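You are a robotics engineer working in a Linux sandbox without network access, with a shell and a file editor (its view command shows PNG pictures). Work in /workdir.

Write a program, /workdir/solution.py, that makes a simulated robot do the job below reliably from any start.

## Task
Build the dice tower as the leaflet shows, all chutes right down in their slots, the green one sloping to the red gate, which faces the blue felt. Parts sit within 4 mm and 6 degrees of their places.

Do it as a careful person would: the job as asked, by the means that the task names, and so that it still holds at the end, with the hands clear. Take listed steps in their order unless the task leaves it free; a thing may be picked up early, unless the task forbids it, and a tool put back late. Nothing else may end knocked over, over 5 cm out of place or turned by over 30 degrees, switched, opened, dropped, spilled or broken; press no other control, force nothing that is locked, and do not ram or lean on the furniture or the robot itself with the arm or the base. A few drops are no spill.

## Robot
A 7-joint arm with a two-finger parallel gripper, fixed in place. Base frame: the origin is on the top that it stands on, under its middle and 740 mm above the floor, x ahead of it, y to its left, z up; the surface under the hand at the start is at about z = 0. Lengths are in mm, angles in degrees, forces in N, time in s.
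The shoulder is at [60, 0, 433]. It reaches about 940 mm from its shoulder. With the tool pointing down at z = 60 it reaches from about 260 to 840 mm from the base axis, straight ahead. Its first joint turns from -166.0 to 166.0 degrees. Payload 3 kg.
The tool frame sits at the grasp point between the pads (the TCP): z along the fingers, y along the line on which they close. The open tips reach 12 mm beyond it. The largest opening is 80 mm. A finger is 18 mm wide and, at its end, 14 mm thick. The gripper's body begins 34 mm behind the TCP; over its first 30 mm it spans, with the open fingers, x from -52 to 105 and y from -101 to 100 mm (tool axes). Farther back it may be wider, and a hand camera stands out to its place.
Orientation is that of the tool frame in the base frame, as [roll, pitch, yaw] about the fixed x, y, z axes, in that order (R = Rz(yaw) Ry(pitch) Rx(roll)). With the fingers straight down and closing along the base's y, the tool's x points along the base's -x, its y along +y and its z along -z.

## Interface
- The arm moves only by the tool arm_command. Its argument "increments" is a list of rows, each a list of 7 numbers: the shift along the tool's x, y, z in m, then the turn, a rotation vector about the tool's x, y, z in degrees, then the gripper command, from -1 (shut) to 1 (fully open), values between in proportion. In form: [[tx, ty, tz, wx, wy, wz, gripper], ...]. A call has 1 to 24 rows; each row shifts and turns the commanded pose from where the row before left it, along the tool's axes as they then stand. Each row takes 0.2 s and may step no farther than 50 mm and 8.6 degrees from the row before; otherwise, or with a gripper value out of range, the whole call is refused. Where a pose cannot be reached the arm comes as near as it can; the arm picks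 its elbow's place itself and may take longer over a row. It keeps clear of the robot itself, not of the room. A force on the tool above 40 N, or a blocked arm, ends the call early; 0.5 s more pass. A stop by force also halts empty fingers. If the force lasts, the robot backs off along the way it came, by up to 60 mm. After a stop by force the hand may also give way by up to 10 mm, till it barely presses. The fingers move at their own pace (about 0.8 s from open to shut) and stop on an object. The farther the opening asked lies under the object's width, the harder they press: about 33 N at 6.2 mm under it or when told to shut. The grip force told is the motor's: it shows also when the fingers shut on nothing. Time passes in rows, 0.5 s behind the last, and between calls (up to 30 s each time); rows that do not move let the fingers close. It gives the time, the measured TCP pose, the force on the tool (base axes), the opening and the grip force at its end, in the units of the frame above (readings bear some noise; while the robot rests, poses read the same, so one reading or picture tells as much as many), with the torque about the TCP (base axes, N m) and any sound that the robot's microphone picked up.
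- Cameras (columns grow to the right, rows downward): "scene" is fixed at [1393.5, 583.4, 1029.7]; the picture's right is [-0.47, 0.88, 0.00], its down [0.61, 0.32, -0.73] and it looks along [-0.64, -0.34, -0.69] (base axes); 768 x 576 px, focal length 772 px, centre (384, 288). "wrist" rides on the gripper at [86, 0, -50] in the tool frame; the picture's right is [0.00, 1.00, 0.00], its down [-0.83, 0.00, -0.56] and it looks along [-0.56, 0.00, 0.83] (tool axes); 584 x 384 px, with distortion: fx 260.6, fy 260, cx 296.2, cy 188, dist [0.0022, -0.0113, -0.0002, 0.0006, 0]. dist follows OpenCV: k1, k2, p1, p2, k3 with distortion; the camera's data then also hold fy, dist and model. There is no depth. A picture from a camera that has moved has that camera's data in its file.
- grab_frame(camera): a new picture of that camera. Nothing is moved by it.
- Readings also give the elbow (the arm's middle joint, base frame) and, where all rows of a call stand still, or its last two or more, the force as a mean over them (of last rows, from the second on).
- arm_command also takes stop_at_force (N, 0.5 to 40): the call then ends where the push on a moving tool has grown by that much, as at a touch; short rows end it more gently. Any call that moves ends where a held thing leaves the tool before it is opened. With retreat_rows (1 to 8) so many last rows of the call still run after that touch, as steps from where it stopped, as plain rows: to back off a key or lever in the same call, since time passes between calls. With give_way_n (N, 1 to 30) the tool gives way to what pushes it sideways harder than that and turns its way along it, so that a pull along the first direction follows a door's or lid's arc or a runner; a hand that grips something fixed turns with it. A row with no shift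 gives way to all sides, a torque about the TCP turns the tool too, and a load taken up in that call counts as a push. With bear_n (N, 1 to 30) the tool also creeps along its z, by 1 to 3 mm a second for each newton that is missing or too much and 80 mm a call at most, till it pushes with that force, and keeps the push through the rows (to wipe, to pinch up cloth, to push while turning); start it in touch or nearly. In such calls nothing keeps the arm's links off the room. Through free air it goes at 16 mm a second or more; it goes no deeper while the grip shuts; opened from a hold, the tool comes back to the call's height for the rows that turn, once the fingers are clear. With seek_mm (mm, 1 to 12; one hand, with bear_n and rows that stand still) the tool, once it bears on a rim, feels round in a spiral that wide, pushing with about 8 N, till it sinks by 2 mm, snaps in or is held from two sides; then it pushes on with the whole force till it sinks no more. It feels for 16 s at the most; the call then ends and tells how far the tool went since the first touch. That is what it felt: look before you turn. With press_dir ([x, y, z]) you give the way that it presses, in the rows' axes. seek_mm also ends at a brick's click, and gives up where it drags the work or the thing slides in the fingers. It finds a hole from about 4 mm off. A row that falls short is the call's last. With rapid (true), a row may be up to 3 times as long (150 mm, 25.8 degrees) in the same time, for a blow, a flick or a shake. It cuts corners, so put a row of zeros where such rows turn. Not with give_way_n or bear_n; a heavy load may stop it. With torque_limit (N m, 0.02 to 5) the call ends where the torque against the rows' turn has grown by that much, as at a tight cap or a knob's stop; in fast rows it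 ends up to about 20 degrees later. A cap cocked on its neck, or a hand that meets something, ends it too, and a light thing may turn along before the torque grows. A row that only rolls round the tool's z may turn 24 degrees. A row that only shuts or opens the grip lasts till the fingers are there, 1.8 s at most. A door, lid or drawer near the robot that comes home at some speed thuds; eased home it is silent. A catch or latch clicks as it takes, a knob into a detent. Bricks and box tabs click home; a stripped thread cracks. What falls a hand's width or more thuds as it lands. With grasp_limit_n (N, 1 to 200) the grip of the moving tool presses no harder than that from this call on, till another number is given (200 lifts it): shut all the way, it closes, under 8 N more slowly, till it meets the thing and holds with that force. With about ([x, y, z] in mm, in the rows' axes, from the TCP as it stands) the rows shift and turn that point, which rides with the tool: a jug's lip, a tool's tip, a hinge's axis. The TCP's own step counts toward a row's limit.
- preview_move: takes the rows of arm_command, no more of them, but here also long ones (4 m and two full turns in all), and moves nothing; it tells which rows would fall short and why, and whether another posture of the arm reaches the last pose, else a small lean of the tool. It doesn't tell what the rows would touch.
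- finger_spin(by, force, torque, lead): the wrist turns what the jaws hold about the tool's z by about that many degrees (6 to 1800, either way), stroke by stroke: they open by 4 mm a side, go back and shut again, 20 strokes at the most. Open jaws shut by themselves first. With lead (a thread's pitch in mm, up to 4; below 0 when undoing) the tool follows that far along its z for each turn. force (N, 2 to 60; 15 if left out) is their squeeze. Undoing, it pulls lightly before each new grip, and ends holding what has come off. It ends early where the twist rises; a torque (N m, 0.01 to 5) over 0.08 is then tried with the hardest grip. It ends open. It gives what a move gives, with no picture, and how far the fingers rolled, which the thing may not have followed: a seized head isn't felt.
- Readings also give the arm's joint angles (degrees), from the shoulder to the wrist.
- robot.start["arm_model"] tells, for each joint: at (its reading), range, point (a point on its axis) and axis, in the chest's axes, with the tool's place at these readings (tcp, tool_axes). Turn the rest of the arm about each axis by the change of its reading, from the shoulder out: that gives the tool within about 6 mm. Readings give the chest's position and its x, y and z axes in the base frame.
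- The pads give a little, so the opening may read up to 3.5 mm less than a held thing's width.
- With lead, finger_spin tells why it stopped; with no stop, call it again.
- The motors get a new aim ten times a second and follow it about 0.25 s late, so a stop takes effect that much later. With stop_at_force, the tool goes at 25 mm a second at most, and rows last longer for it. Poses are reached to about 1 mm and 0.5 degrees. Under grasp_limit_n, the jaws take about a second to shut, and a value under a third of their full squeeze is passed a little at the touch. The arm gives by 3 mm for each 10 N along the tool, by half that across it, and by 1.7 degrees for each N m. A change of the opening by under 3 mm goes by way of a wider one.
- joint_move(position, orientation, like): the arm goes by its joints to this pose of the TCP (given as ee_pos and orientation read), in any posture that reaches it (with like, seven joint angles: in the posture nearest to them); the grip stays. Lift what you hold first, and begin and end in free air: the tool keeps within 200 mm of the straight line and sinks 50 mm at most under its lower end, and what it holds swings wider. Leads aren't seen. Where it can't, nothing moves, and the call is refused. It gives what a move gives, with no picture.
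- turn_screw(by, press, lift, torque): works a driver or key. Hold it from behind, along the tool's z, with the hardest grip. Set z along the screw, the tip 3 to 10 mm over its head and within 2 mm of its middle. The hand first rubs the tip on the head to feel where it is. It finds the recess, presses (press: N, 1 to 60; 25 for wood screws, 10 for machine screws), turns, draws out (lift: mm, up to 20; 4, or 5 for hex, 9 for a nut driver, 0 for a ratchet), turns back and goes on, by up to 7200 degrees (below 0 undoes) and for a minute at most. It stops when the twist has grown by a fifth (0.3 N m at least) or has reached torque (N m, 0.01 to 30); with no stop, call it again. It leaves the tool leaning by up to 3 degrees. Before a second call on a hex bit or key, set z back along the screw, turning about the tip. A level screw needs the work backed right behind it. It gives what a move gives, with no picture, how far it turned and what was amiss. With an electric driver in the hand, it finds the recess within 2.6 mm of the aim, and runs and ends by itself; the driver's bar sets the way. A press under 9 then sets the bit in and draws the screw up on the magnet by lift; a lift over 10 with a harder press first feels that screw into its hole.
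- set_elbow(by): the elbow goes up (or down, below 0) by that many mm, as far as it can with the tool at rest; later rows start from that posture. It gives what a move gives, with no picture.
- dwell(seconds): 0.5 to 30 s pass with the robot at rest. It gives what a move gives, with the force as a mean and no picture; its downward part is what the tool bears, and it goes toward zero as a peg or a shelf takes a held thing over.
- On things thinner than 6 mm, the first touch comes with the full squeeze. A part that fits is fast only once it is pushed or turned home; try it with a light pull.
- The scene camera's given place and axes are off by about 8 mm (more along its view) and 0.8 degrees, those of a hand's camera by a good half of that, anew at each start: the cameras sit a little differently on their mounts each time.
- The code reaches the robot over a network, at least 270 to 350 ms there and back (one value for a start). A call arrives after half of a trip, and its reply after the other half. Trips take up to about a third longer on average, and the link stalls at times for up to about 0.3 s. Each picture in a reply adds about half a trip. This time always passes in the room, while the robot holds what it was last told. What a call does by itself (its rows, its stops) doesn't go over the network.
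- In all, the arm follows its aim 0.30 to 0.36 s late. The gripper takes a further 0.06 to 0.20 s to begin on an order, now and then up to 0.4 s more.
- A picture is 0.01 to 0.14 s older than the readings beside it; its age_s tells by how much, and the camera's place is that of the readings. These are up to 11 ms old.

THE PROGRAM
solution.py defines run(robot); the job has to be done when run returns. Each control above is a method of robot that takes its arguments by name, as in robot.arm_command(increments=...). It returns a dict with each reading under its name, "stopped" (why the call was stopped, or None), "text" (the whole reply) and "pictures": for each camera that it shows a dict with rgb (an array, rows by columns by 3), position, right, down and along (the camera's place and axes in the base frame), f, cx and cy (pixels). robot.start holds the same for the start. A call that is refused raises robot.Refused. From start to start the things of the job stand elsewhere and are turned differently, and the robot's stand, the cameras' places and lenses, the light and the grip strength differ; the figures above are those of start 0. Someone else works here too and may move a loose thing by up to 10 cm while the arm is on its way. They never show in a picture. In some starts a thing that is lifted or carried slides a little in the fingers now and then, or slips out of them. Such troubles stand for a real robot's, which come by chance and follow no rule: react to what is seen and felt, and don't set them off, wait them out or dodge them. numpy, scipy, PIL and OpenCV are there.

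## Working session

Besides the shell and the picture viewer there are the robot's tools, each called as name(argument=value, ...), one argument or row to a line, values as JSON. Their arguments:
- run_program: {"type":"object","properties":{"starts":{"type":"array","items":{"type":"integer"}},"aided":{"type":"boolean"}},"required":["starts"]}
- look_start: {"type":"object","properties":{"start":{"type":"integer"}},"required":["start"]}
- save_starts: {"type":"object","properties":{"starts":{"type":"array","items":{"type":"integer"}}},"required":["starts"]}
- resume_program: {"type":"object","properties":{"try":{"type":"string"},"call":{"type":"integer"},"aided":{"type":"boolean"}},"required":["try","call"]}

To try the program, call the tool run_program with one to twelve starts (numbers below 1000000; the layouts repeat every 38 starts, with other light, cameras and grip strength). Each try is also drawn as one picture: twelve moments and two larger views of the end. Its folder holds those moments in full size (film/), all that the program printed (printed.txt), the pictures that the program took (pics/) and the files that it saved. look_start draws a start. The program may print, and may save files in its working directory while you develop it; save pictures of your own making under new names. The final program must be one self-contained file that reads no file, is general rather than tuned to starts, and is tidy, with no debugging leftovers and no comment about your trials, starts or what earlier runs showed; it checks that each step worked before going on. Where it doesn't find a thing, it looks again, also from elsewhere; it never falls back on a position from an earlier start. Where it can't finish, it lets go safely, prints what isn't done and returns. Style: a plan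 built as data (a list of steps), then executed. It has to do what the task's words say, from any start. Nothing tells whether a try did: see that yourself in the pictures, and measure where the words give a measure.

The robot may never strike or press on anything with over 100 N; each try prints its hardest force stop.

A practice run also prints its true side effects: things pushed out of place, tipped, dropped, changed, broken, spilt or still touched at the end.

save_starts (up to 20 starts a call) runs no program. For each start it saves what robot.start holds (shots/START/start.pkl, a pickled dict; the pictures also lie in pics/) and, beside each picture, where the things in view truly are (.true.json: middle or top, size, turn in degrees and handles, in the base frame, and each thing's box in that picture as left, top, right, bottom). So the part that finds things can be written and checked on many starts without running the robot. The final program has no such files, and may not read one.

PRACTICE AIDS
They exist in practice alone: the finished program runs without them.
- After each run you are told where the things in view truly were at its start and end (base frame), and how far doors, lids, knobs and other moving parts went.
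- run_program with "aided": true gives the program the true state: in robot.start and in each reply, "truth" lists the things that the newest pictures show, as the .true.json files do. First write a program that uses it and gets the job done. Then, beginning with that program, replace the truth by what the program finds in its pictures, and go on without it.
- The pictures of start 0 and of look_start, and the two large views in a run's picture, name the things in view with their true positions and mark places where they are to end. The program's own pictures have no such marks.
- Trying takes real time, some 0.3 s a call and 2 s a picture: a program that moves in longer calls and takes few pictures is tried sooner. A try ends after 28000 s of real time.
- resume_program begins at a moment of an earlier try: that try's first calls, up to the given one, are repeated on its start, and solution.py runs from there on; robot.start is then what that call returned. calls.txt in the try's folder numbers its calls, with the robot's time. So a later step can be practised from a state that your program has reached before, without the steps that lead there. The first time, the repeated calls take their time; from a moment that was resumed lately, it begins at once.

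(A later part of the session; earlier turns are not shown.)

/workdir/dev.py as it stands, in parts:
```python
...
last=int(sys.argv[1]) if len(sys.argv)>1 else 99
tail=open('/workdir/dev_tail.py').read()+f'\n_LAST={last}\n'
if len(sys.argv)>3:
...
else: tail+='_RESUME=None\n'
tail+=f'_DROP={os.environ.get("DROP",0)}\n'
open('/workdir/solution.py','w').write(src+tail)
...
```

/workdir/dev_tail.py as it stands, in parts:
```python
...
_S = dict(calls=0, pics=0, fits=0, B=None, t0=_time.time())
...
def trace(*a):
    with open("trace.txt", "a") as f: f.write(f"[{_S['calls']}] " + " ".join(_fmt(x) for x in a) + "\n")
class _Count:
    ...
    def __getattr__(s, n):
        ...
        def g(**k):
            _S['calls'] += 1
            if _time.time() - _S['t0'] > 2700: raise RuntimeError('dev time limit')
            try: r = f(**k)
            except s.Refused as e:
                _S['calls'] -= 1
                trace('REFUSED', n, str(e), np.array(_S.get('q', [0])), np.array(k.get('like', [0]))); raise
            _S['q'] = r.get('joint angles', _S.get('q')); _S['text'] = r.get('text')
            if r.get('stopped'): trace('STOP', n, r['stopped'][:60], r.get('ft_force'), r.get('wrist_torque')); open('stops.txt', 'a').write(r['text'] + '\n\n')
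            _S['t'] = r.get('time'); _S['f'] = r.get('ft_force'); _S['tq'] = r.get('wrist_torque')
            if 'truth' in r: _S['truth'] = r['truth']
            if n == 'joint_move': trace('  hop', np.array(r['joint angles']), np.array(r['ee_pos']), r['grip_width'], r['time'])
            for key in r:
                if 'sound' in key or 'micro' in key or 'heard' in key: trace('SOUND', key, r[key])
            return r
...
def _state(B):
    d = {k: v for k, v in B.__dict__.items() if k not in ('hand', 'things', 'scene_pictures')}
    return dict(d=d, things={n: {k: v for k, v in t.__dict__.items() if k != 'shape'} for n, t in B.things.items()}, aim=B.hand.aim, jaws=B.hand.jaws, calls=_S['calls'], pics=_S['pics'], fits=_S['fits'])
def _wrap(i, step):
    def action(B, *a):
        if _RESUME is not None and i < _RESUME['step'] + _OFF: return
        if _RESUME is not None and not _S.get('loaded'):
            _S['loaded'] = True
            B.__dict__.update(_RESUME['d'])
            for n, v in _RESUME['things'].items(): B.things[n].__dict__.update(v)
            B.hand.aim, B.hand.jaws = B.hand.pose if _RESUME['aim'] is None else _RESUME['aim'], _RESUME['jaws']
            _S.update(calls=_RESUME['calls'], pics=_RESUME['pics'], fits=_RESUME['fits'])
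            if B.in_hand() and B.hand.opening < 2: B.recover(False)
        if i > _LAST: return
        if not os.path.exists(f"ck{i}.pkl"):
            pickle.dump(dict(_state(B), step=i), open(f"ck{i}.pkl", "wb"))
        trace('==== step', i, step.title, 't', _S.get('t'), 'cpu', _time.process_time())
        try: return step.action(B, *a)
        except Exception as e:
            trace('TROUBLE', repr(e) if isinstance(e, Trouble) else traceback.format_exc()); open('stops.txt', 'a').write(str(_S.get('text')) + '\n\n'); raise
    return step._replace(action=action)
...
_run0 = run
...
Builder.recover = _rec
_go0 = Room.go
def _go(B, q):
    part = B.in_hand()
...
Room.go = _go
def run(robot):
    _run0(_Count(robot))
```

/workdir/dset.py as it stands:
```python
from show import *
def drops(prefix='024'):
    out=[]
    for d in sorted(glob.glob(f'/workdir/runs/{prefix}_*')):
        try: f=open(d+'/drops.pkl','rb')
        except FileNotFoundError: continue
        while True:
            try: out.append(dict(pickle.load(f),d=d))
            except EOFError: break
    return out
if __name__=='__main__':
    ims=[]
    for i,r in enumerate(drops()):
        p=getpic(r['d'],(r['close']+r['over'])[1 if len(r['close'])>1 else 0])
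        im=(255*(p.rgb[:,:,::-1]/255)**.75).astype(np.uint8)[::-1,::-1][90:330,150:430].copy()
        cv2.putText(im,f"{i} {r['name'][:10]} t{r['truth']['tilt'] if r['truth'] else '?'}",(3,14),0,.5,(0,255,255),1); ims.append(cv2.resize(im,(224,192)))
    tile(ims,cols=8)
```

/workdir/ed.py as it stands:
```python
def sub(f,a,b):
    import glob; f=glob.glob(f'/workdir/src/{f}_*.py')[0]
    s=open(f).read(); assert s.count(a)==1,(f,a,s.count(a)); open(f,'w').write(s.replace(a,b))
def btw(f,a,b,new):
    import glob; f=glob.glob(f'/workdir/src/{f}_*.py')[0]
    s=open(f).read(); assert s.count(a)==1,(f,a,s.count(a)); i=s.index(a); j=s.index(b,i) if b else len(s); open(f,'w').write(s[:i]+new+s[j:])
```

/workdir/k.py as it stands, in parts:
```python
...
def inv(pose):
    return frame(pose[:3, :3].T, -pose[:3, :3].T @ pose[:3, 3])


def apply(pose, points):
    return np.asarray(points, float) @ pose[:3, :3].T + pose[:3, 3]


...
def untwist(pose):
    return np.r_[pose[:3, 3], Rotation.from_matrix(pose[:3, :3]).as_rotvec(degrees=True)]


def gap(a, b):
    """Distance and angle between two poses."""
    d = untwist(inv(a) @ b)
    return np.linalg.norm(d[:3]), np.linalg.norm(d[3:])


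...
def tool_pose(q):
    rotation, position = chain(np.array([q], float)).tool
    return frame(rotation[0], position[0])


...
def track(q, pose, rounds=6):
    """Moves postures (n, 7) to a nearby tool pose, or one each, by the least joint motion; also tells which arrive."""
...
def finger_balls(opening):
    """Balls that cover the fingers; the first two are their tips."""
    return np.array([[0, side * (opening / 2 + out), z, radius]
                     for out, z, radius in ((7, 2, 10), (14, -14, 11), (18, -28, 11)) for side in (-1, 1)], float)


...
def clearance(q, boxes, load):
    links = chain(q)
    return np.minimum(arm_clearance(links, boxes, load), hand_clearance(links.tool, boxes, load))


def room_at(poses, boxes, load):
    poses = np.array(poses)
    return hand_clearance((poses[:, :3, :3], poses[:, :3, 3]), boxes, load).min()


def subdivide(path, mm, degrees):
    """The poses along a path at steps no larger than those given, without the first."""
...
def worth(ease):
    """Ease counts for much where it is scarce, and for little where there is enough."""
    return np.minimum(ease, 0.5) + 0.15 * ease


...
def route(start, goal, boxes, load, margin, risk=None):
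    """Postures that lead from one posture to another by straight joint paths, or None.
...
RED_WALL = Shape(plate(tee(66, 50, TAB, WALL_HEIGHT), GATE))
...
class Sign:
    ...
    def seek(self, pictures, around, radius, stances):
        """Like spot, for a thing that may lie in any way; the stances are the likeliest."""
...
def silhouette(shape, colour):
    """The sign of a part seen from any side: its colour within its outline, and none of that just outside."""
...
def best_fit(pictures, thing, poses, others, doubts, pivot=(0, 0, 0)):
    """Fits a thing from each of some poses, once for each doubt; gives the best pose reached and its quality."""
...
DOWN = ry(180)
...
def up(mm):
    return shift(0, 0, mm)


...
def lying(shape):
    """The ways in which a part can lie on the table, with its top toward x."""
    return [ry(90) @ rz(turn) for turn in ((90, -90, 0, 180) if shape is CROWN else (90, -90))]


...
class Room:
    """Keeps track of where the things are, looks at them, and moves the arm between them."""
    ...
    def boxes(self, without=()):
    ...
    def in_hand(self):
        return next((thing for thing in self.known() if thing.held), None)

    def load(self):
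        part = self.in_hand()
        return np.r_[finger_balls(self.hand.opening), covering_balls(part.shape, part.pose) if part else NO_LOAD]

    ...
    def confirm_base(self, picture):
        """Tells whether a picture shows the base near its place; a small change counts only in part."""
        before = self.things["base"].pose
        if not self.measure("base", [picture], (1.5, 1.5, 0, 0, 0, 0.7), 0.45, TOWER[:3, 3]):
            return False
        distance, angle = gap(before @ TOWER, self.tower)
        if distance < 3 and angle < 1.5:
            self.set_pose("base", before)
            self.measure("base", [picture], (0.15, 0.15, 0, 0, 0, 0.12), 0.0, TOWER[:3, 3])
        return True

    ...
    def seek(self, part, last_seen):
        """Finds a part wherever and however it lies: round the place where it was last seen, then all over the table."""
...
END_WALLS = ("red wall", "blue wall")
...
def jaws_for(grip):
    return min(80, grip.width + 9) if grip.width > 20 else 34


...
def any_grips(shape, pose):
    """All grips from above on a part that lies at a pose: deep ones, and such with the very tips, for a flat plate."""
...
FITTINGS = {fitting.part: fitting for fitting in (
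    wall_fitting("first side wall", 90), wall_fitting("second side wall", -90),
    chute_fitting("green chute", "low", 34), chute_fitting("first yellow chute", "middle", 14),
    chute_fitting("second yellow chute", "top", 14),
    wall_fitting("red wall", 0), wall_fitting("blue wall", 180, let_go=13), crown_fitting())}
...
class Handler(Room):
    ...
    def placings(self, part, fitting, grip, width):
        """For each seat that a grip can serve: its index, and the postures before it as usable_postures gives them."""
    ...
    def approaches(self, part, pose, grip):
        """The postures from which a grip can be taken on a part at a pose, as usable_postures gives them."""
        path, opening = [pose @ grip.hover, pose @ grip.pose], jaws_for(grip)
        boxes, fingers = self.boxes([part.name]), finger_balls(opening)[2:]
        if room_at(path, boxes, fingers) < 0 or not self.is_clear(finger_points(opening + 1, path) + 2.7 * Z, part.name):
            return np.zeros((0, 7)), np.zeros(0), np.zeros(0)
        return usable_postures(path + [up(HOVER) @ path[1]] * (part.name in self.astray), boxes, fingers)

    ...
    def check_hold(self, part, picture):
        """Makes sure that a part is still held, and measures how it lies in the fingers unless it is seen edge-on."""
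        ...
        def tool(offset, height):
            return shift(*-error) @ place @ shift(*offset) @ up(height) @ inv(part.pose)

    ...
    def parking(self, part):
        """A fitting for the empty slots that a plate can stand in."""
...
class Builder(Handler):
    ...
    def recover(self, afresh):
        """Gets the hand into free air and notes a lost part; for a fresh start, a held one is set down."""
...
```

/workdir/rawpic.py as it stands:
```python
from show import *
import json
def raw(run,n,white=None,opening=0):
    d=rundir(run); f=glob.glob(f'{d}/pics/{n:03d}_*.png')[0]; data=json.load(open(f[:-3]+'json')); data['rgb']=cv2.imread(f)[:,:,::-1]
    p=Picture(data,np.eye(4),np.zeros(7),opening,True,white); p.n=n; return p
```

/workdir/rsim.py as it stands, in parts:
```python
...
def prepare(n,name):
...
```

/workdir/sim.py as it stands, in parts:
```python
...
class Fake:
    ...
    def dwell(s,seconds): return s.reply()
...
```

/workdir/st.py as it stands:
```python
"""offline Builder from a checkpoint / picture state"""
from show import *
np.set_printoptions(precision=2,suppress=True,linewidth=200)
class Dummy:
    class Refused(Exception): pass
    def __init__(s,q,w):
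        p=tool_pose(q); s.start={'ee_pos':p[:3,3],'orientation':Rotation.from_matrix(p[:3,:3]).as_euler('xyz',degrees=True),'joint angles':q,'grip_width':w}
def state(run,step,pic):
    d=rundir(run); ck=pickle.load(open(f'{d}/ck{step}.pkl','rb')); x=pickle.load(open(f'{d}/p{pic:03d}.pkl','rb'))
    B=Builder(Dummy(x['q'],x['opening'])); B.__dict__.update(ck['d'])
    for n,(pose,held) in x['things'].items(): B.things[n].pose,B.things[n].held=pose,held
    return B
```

```bash
cd /workdir && python3 - <<'EOF'
from ed import *
sub('g','if distance < 3 and angle < 1.5:','if distance < 2.3 and angle < 1.5:')
s=open('dev_tail.py').read()
s=s.replace('''            if B.in_hand() and B.hand.opening < 2: B.recover(False)
''','''            if _PATCH: exec(_PATCH)
            if B.in_hand() and B.hand.opening < 2: B.recover(False)
''').replace('''def run(robot):
    _run0(_Count(robot))''','''def run(robot):
    robot = _Count(robot)
    if 'orientation' not in robot.start: robot.start = robot.dwell(seconds=0.5)
    _run0(robot)''').replace("_S['t'] = r.get('time');","_S['t'] = r.get('time', _S.get('t'));")
s=s.replace('''_go0 = Room.go
''','''_goA = Room.go
def _goB(B, q):
    try: _goA(B, q)
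    except OutOfReach:
        _S['noway'] = _S.get('noway', 0) + 1; trace('NOTE no way', _S['noway'], B.hand.q, q); pickle.dump(dict(_state(B), q=B.hand.q, goal=q, opening=B.hand.opening), open(f"noway{_S['noway']}.pkl", "wb")); raise
_go0 = _goB
''')
s=s.replace('''            trace('TROUBLE', repr(e) if''','''            pickle.dump(dict(_state(B), step=i, q=B.hand.q, opening=B.hand.opening), open(f"ckT{_S['calls']}.pkl", "wb"))
            trace('TROUBLE', repr(e) if''')
open('dev_tail.py','w').write(s)
s=open('dev.py').read()
s=s.replace('''tail+=f'_DROP''','''tail+=f'_PATCH={os.environ.get("PATCH","")!r}\\n'
tail+=f'_DROP''')
open('dev.py','w').write(s)
EOF
PATCH="
B.hand.aim=B.hand.pose; B.hand.jaws=-1.; B.way_out=[]
B.set_pose('base',shift(503,157)@rz(-89.3)); n='red wall'; B.racked.discard(n); B.slots[n]=B.things[n].pose; B.things[n].pose=None; B.astray[n]=np.array([600.,50,0])
" python3 dev.py 9 029_start200 9
```

```text
resume /workdir/runs/029_start200 call 238
```

resume_program(
  try="028_start200",
  call=224,
  aided=true,
)

```text
start 200: the program ran to its end; ended at 626 s after 46 calls; force stops 0; side effects: none; picture: runs/030_start200/film.png
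truly, at the start (base frame, mm): tower base middle [503.0, 157.0, 14.0], turned -89.0 degrees; long chute middle [329.0, -29.0, 42.0], turned 43.0 degrees; short chute middle [376.0, -80.0, 29.0], turned 43.0 degrees; short chute middle [424.0, -132.0, 29.0], turned 43.0 degrees; slotted side wall middle [343.0, -206.0, 95.0], turned 43.0 degrees; slotted side wall middle [296.0, -155.0, 95.0], turned -137.0 degrees; blue end wall middle [706.0, 324.0, 95.0], turned 50.0 degrees; red gate wall middle [760.0, 279.0, 95.0], turned 50.0 degrees; tower crown middle [663.0, 384.0, 23.0], turned 63.0 degrees; tower chute tray middle [339.0, -121.0, 13.0], turned 43.0 degrees
truly, at the end (base frame, mm): tower base middle [503.0, 157.0, 14.0], turned -89.0 degrees; long chute middle [501.0, 213.0, 58.0], turned 1.0 degrees; short chute middle [502.0, 202.0, 114.0], turned 1.0 degrees; short chute middle [502.0, 223.0, 155.0], turned -179.0 degrees; slotted side wall middle [533.0, 213.0, 96.0], turned -89.0 degrees; slotted side wall middle [471.0, 212.0, 96.0], turned -89.0 degrees; blue end wall middle [706.0, 324.0, 95.0], turned 50.0 degrees; red gate wall middle [502.0, 181.0, 96.0], turned -179.0 degrees; tower crown middle [663.0, 384.0, 23.0], turned 63.0 degrees; dice tower leaflet middle [309.0, 374.0, 133.0], turned 29.0 degrees; tower wall tray middle [746.0, 362.0, 13.0], turned 50.0 degrees; tower chute tray middle [340.0, -121.0, 13.0], turned 43.0 degrees
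The dice tower is built.
```

```bash
cd /workdir; grep -v "fit \|STOP\|  hop" runs/030_start200/trace.txt | cut -c1-200
```

```text
[238] ==== step 9 stand the red gate wall t None cpu 1.15
[241] pic 48 wrist
[244] pic 49 wrist
[244] seek red wall 0.99 [633.93  26.92   7.14]
[247] pic 50 wrist
[250] pic 51 wrist
[253] pic 52 wrist
[253] seek red wall 0.99 [632.76  28.68   5.79]
[253] inspect 0.76 [633.96  27.09   4.56] [-0.02  1.   -0.01]
[253] grip red wall [  0.    11.53  53.3  -52.44  52.44  78.48] 66.00 0.08 [ -25.34   52.71   25.82  105.34   -7.55   42.92 -129.  ]
[257] pic 53 wrist
[261] closed 64.50
[262] pic 54 wrist
[262] in hand [ 0.63 -0.34  0.1  -0.11 -0.04 -0.19]
[265] pic 55 wrist
[265]   TRUTH held red gate wall err(tool) [-0.73 -0.92  0.65] tilt 90 est 90.43 yaw 40.00 est 39.51
[269] pic 56 wrist
[269]   TRUTH held red gate wall err(tool) [0.89 0.46 0.11] tilt 0 est 0.17 yaw -179.00 est -179.10
[269] put down True 20.30 [502.7 181.2   8. ] [0. 0. 1.]
[272] pic 57 wrist
[272]   TRUTH held red gate wall err(tool) [ 1.65  0.88 -0.  ] tilt 0 est 0.26 yaw -179.00 est -179.28
[273] feel True [0. 0.] 17.08 [ 0.2  -0.57 17.08 -0.05 -0.29  0.07]
[282] press 0 1.35
[284] pic 58 wrist
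```

```bash
cd /workdir && cat > t200.py <<'EOF'
from rawpic import *
from st import *
import k,time
B=state('030_start200',9,53); part=B.things['red wall']; corr=B.correction['wrist']
P={n:raw('028_start200',n,B.white['wrist'],o) for n,o in ((273,0),(276,0),(280,0),(285,75),(291,65),(294,65))}
for p in P.values(): p.correction=corr
pics=[P[273],P[276],P[280]]
pose,q=silhouette(RED_WALL,'red').seek(pics,np.array([620,20,0.]),90,lying(RED_WALL)); part.pose=pose
part.pose,q=best_fit(pics,part,[pose],[],([2.5]*6,[1]*6),RED_WALL.middle); print(q,apply(part.pose,RED_WALL.middle),part.pose[2,:3])
print('tool',P[291].tool[:3,3],P[294].tool[:3,3],'grip',untwist(inv(part.pose)@P[291].tool@DOWN))
g=inv(part.pose)@P[291].tool
grip=min(any_grips(RED_WALL,part.pose),key=lambda G:sum(gap(G.pose,g))); print(gap(grip.pose,g),grip.cost)
for b in B.berths(part): print(len(b.seats),[(i,e.max(initial=-1).round(2)) for i,_,e,_ in B.placings(part,b,grip.pose,grip.width)][:6])
picks,e,s=B.approaches(part,part.pose,grip); print(e.max())
part.pose,part.held=inv(g),True; B.hand.opening=64.5; B.check_hold(part,P[294]); print('after check',untwist(g@part.pose))
berths=list(B.berths(part))
for b in berths: print(len(b.seats),[(i,e.max(initial=-1).round(2)) for i,_,e,_ in B.placings(part,b,inv(part.pose),64.5)][:6])
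for q0 in picks[np.argsort(-e)[:40:10]]:
    q=q0[None]
    for pose in subdivide([tool_pose(q0),P[291].tool,P[294].tool],10,5): q=track(q,pose)[0]
    B.hand.q=q[0]; print(q[0],clearance(q,B.boxes(),B.load()))
    for b in berths:
        o=[(worth(ease)-strain-np.linalg.norm(qq-B.hand.q)/900,i,qq) for i,*w in B.placings(part,b,inv(part.pose),64.5) for qq,ease,strain in zip(*w)]
        if o:
            goal=max(o,key=lambda x:x[0])[2]; t=time.time()
            print('   ',goal,clearance(goal[None],B.boxes(),B.load()),[bool(route(B.hand.q,goal,B.boxes(),B.load(),m,B.carrying_risk)) for m in (30.,15.)],time.time()-t)
EOF
python3 t200.py
```

```text
0.6307854273563765 [615.05   1.    12.66] [-0.05  0.98 -0.19]
tool [621.74 -11.88  15.42] [619.94 -12.41  67.67] grip [ -0.6    5.42 100.73 -69.89  68.93  69.55]
(np.float64(1.5681337346276933), np.float64(0.6487839055892296)) 0.035
2 []
2 [(1, np.float64(-1.0))]
0 []
1.0
after check [-0.49  0.81 -0.3   0.41 -0.04 -0.17]
2 []
2 [(1, np.float64(-1.0))]
0 []
[  49.6    67.78  -55.28  107.94   75.63   63.16 -165.12] [37.25]
[ -13.67   44.08   10.52  113.75    0.35   31.19 -124.62] [37.29]
[-130.4   -67.78  124.72  107.94   75.63   63.16 -165.12] [37.25]
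[ 148.47  -48.68 -153.06  112.82  -24.43   33.86 -108.32] [37.27]
```

```bash
cd /workdir && cat > slides.py <<'EOF'
import glob,re,numpy as np
tot=0
for d in sorted(glob.glob('runs/0[12]*')):
    try: T=open(d+'/trace.txt').read()
    except: continue
    if int(d[5:8]) in (24,25) or 'TRUTH' not in T: continue
    out=[]
    for blk in T.split('] in hand')[1:]:
        blk=blk.split('==== step')[0]; tot+=1
        e=[(n,np.array(v.split(),float)) for n,v in re.findall(r'TRUTH held (.*?) err\(tool\) \[(.*?)\]',blk)]
        drop='TESTDROP' not in blk and ('left the tool' in blk or 'slipped out' in blk or 'held thing' in blk)
        s=[round(float(np.hypot(v[0],v[2])),0) for _,v in e]
        if drop or (s and max(s)>2.6): out.append(f'{e[0][0][:9] if e else "?"}{[int(x) for x in s]}'+(' DROP' if drop else ''))
    if out: print(d[5:],'; '.join(out))
print(tot)
EOF
python3 slides.py; grep -l "left the tool\|slipped" runs/0*/printed.txt | while read f; do echo $f $(grep "left the tool\|slipped" $f | cut -c1-45); done
```

```text
015_start46 blue end [1, 6, 5]
015_start48 slotted s[11, 11, 10]
015_start49 tower cro[16, 16, 15]
016_start48 slotted s[11, 11, 11]
018_start49 tower cro[4, 1, 1]
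020_start51 long chut[1] DROP
020_start54 short chu[6, 6, 7]; blue end [1, 3, 3]
020_start56 slotted s[16, 16, 17]
020_start58 tower cro[1] DROP
020_start62 slotted s[9, 9, 9]; long chut[8, 7, 8]; blue end [0, 4, 4]
022_start65 blue end [14, 18, 19]
022_start71 slotted s[1] DROP
022_start72 tower cro[1, 1, 10]
026_start51 slotted s[16, 16, 15]; long chut[14, 15, 14]
026_start70 slotted s[0] DROP
026_start85 red gate [20, 26]
027_start101 short chu[1] DROP
027_start104 slotted s[18, 24, 24]; short chu[0, 4, 3]
027_start108 long chut[2] DROP; long chut[1, 5]; long chut[9, 13, 13]; ?[] DROP
027_start109 tower cro[3]
027_start110 short chu[8, 8, 7]
029_start200 short chu[7, 7, 6]
029_start202 long chut[9, 15, 18]
029_start207 short chu[7, 9, 8]; red gate [16, 16, 16]; tower cro[14, 1, 0]
029_start212 short chu[6, 7, 7]
029_start219 tower cro[4, 0, 0]
591
runs/009_start24/printed.txt <run_path>.Trouble: the arm was stopped (the
runs/020_start51/printed.txt Trying to slide in the green chute: the arm w
runs/020_start58/printed.txt Trying to put on the crown: the arm was stopp
runs/022_start71/printed.txt Trying to stand the second side wall: the arm
runs/026_start70/printed.txt Trying to stand the first side wall: the arm
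runs/027_start101/printed.txt Trying to slide in the middle chute: the arm
runs/027_start108/printed.txt Trying to slide in the green chute: the arm w Trying to stand the blue wall: the arm was st
runs/028_start200/printed.txt Trying to stand the red gate wall: the arm wa Trying to stand the red gate wall: the arm wa
runs/028_start202/printed.txt Trying to stand the blue wall: the arm was st
runs/028_start207/printed.txt Trying to stand the blue wall: the blue wall Trying to stand the blue wall: the arm was st
```

```bash
cd /workdir && cut -c1-170 rs_real.txt; python3 dset.py
```

```text
2 L35 second yellow [149. 236.   2.] r279 z: [0.01, 1.0, -0.01] !! there is no grip on the second yellow chute as it lies - - - 49s
7 L36 red wall [751. 172.  13.] r771 z: [0.36, 0.93, 0.0] !! there is no grip on the red wall as it lies - - - 20s
8 L36 second yellow [611. 176.   2.] r636 z: [0.01, 1.0, 0.01] ok - - G(w74 0.48) LYING G(w74 0.15) RACK G(w5 0.43) 68s
12 L37 red wall [754. 158.  10.] r771 z: [-0.24, -0.97, 0.01] !! there is no grip on the red wall as it lies - - - 15s
13 L37 second yellow [534. -64.   2.] r538 z: [-0.0, -1.0, 0.01] ok - - G(w42 0.46) LYING G(w74 0.21) RACK G(w5 0.51) 66s
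17 L0 blue wall [638. 160.  22.] r658 z: [-0.46, 0.89, -0.06] !! there is no grip on the blue wall as it lies - - - 14s
19 L0 second yellow [541.  60.  25.] r544 z: [-0.32, -0.94, -0.14] !! there is no grip on the second yellow chute as it lies - - - 30s
20 L0 green chute [429.  -3.  13.] r429 z: [-0.3, -0.95, -0.02] ok - - G(w69 0.42) LYING - G(w74 0.21) UPRIGHT G(w5 0.43) 76s
29 L1 first side wa [517. 384.   8.] r644 z: [-0.01, 1.0, -0.04] ok - G(w56 0.41) RACK G(w5 0.44) 18s
33 L2 second yellow [429. 148.  21.] r454 z: [0.49, -0.87, -0.03] !! there is no grip on the second yellow chute as it lies - - - 54s
34 L2 green chute [492. 288.   3.] r570 z: [0.01, -1.0, -0.0] ok - - G(w74 0.28) LYING - G(w74 0.25) UPRIGHT G(w5 0.44) 61s
```

View /workdir/v/a.jpg

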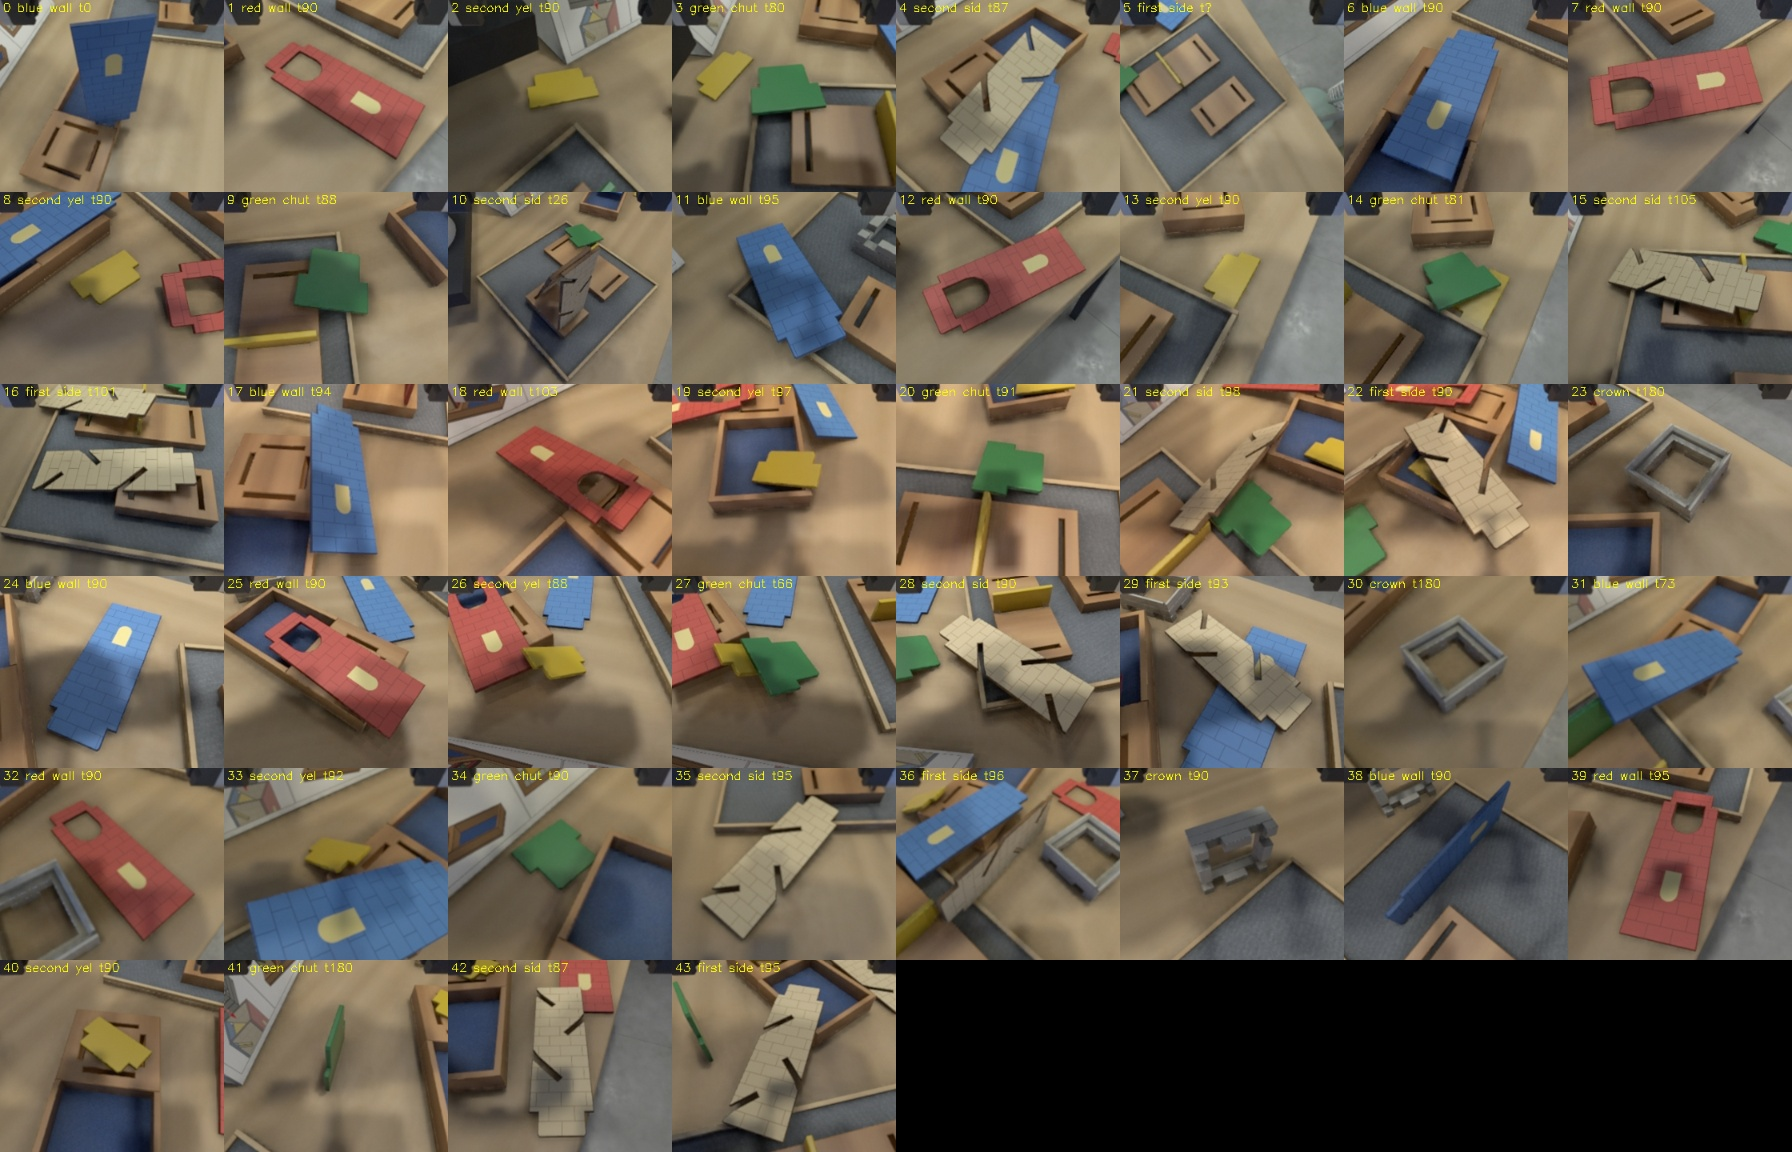

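```bash
cd /workdir && cat > t_right.py <<'EOF'
from rsim import *
def best(B,part,berth):
    out=0
    for st in lying(part.shape)[:1]:
        for g in any_grips(part.shape,st):
            if g.pose[2,2]<-.45 and room_at([up(2.5)@st@g.pose],[],finger_balls(jaws_for(g))[2:])>3:
                out=max([out]+[e.max(initial=0) for _,_,e,_ in B.placings(part,berth,g.pose,g.width)])
                if out>.6: return out
    return out
for n in map(int,sys.argv[1:]):
    B=prepare(n,'red wall'); o=''
    for name in END_WALLS:
        part=B.things[name]
        if name=='blue wall':
            B.things['red wall'].pose=B.tower@FITTINGS['red wall'].seats[0]; B.built.append('red wall'); B.slots[name]=part.pose; part.pose=None
        tower=FITTINGS[name]._replace(grips=(),let_go=0.); own=B.parking(part); ch=own._replace(seats=B.parking(B.things['green chute']).seats)
        o+=f' | {name[:3]} '+' '.join('%.2f'%best(B,part,b) for b in (tower,own,ch))
    print(n,o,flush=True)
EOF
(python3 t_right.py $(seq 0 2 37) > o1.txt &  python3 t_right.py $(seq 1 2 37) > o2.txt; wait); sort -n o1.txt o2.txt
```

```text
0  | red 0.00 0.00 0.00 | blu 0.00 0.00 0.00
1  | red 0.00 0.00 0.00 | blu 0.00 0.00 0.00
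2  | red 0.00 0.00 0.00 | blu 0.00 0.00 0.00
3  | red 0.00 0.00 0.00 | blu 0.00 0.00 0.00
4  | red 0.00 0.00 0.00 | blu 0.00 0.00 0.00
5  | red 0.00 0.00 0.00 | blu 0.00 0.00 0.00
6  | red 0.00 0.00 0.00 | blu 0.00 0.00 0.00
7  | red 0.00 0.00 0.00 | blu 0.00 0.00 0.00
8  | red 0.00 0.00 0.00 | blu 0.00 0.00 0.00
9  | red 0.00 0.00 0.00 | blu 0.00 0.00 0.00
10  | red 0.00 0.00 0.00 | blu 0.00 0.00 0.00
11  | red 0.00 0.00 0.00 | blu 0.00 0.00 0.00
12  | red 0.00 0.00 0.00 | blu 0.00 0.00 0.00
13  | red 0.00 0.00 0.00 | blu 0.00 0.00 0.00
14  | red 0.00 0.00 0.00 | blu 0.00 0.00 0.00
15  | red 0.00 0.00 0.00 | blu 0.00 0.00 0.00
16  | red 0.00 0.00 0.00 | blu 0.00 0.00 0.00
17  | red 0.00 0.00 0.00 | blu 0.00 0.00 0.00
18  | red 0.00 0.00 0.00 | blu 0.00 0.00 0.00
19  | red 0.00 0.00 0.00 | blu 0.00 0.00 0.00
20  | red 0.00 0.00 0.00 | blu 0.00 0.00 0.00
21  | red 0.00 0.00 0.00 | blu 0.00 0.00 0.00
22  | red 0.00 0.00 0.00 | blu 0.00 0.00 0.00
23  | red 0.00 0.00 0.00 | blu 0.00 0.00 0.00
24  | red 0.00 0.00 0.00 | blu 0.00 0.00 0.00
25  | red 0.00 0.00 0.00 | blu 0.00 0.00 0.00
26  | red 0.00 0.00 0.00 | blu 0.00 0.00 0.00
27  | red 0.00 0.00 0.00 | blu 0.00 0.00 0.00
28  | red 0.00 0.00 0.00 | blu 0.00 0.00 0.00
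29  | red 0.00 0.00 0.00 | blu 0.00 0.00 0.00
30  | red 0.00 0.00 0.00 | blu 0.00 0.00 0.00
31  | red 0.00 0.00 0.00 | blu 0.00 0.00 0.00
32  | red 0.00 0.00 0.00 | blu 0.00 0.00 0.00
33  | red 0.00 0.00 0.00 | blu 0.00 0.00 0.00
34  | red 0.00 0.00 0.00 | blu 0.00 0.00 0.00
35  | red 0.00 0.00 0.00 | blu 0.00 0.00 0.00
36  | red 0.00 0.00 0.00 | blu 0.00 0.00 0.00
37  | red 0.00 0.00 0.00 | blu 0.00 0.00 0.00
```

```bash
cd /workdir && ls && wc -l src/* && ls runs | tail -30
```

```text
ba.py
ba2.py
ba3.py
cal1.py
cal2.py
col.py
cr.py
dev.py
dev_tail.py
drop_tail.py
dset.py
e1.py
e1.txt
e10.py
e11.py
e12.py
e13.py
e2.py
e2.txt
e3.py
e4.py
e5.py
e6.py
e7.py
e8.py
e9.py
ease.py
ease2.py
ease3.py
ed.py
exp1.py
fallen.pkl
final.py
final_v7.py
fit0.py
he13.npy
he24.npy
held.pkl
held_set.py
k.py
layouts.pkl
lib0.py
mk.sh
mont.py
o1.txt
o2.txt
old
pics
pv.py
rawpic.py
reach.py
rep.py
rep2.py
rs_real.txt
rsim.py
runs
shots
show.py
sim.py
sim_a.txt
sim_b.txt
slides.py
solution.py
src
src_v1
src_v2
src_v3
src_v4
src_v5
src_v6
src_v7
st.py
start0
t1.py
t2.py
t200.py
t3.py
t4.py
t5.py
t6.py
t7.py
t8.py
t9.py
t_base.py
t_crown.py
t_right.py
t_slide.py
t_spot.py
t_white.py
t_white2.py
tab.py
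top.py
top2.py
util.py
v
wf.py
   101 src/a_geom.py
   119 src/b_kin.py
   154 src/c_plan.py
   165 src/d_kit.py
   413 src/e_vision.py
    99 src/f_hand.py
   335 src/g_room.py
   134 src/h_grips.py
   287 src/i_handle.py
   277 src/j_build.py
    45 src/k_plan.py
  2129 total
027_start107
027_start108
027_start109
027_start110
027_start111
028_start200
028_start201
028_start202
028_start203
028_start204
028_start205
028_start206
028_start207
028_start208
028_start209
028_start210
028_start211
029_start200
029_start201
029_start202
029_start207
029_start212
029_start213
029_start214
029_start215
029_start216
029_start217
029_start218
029_start219
030_start200
```

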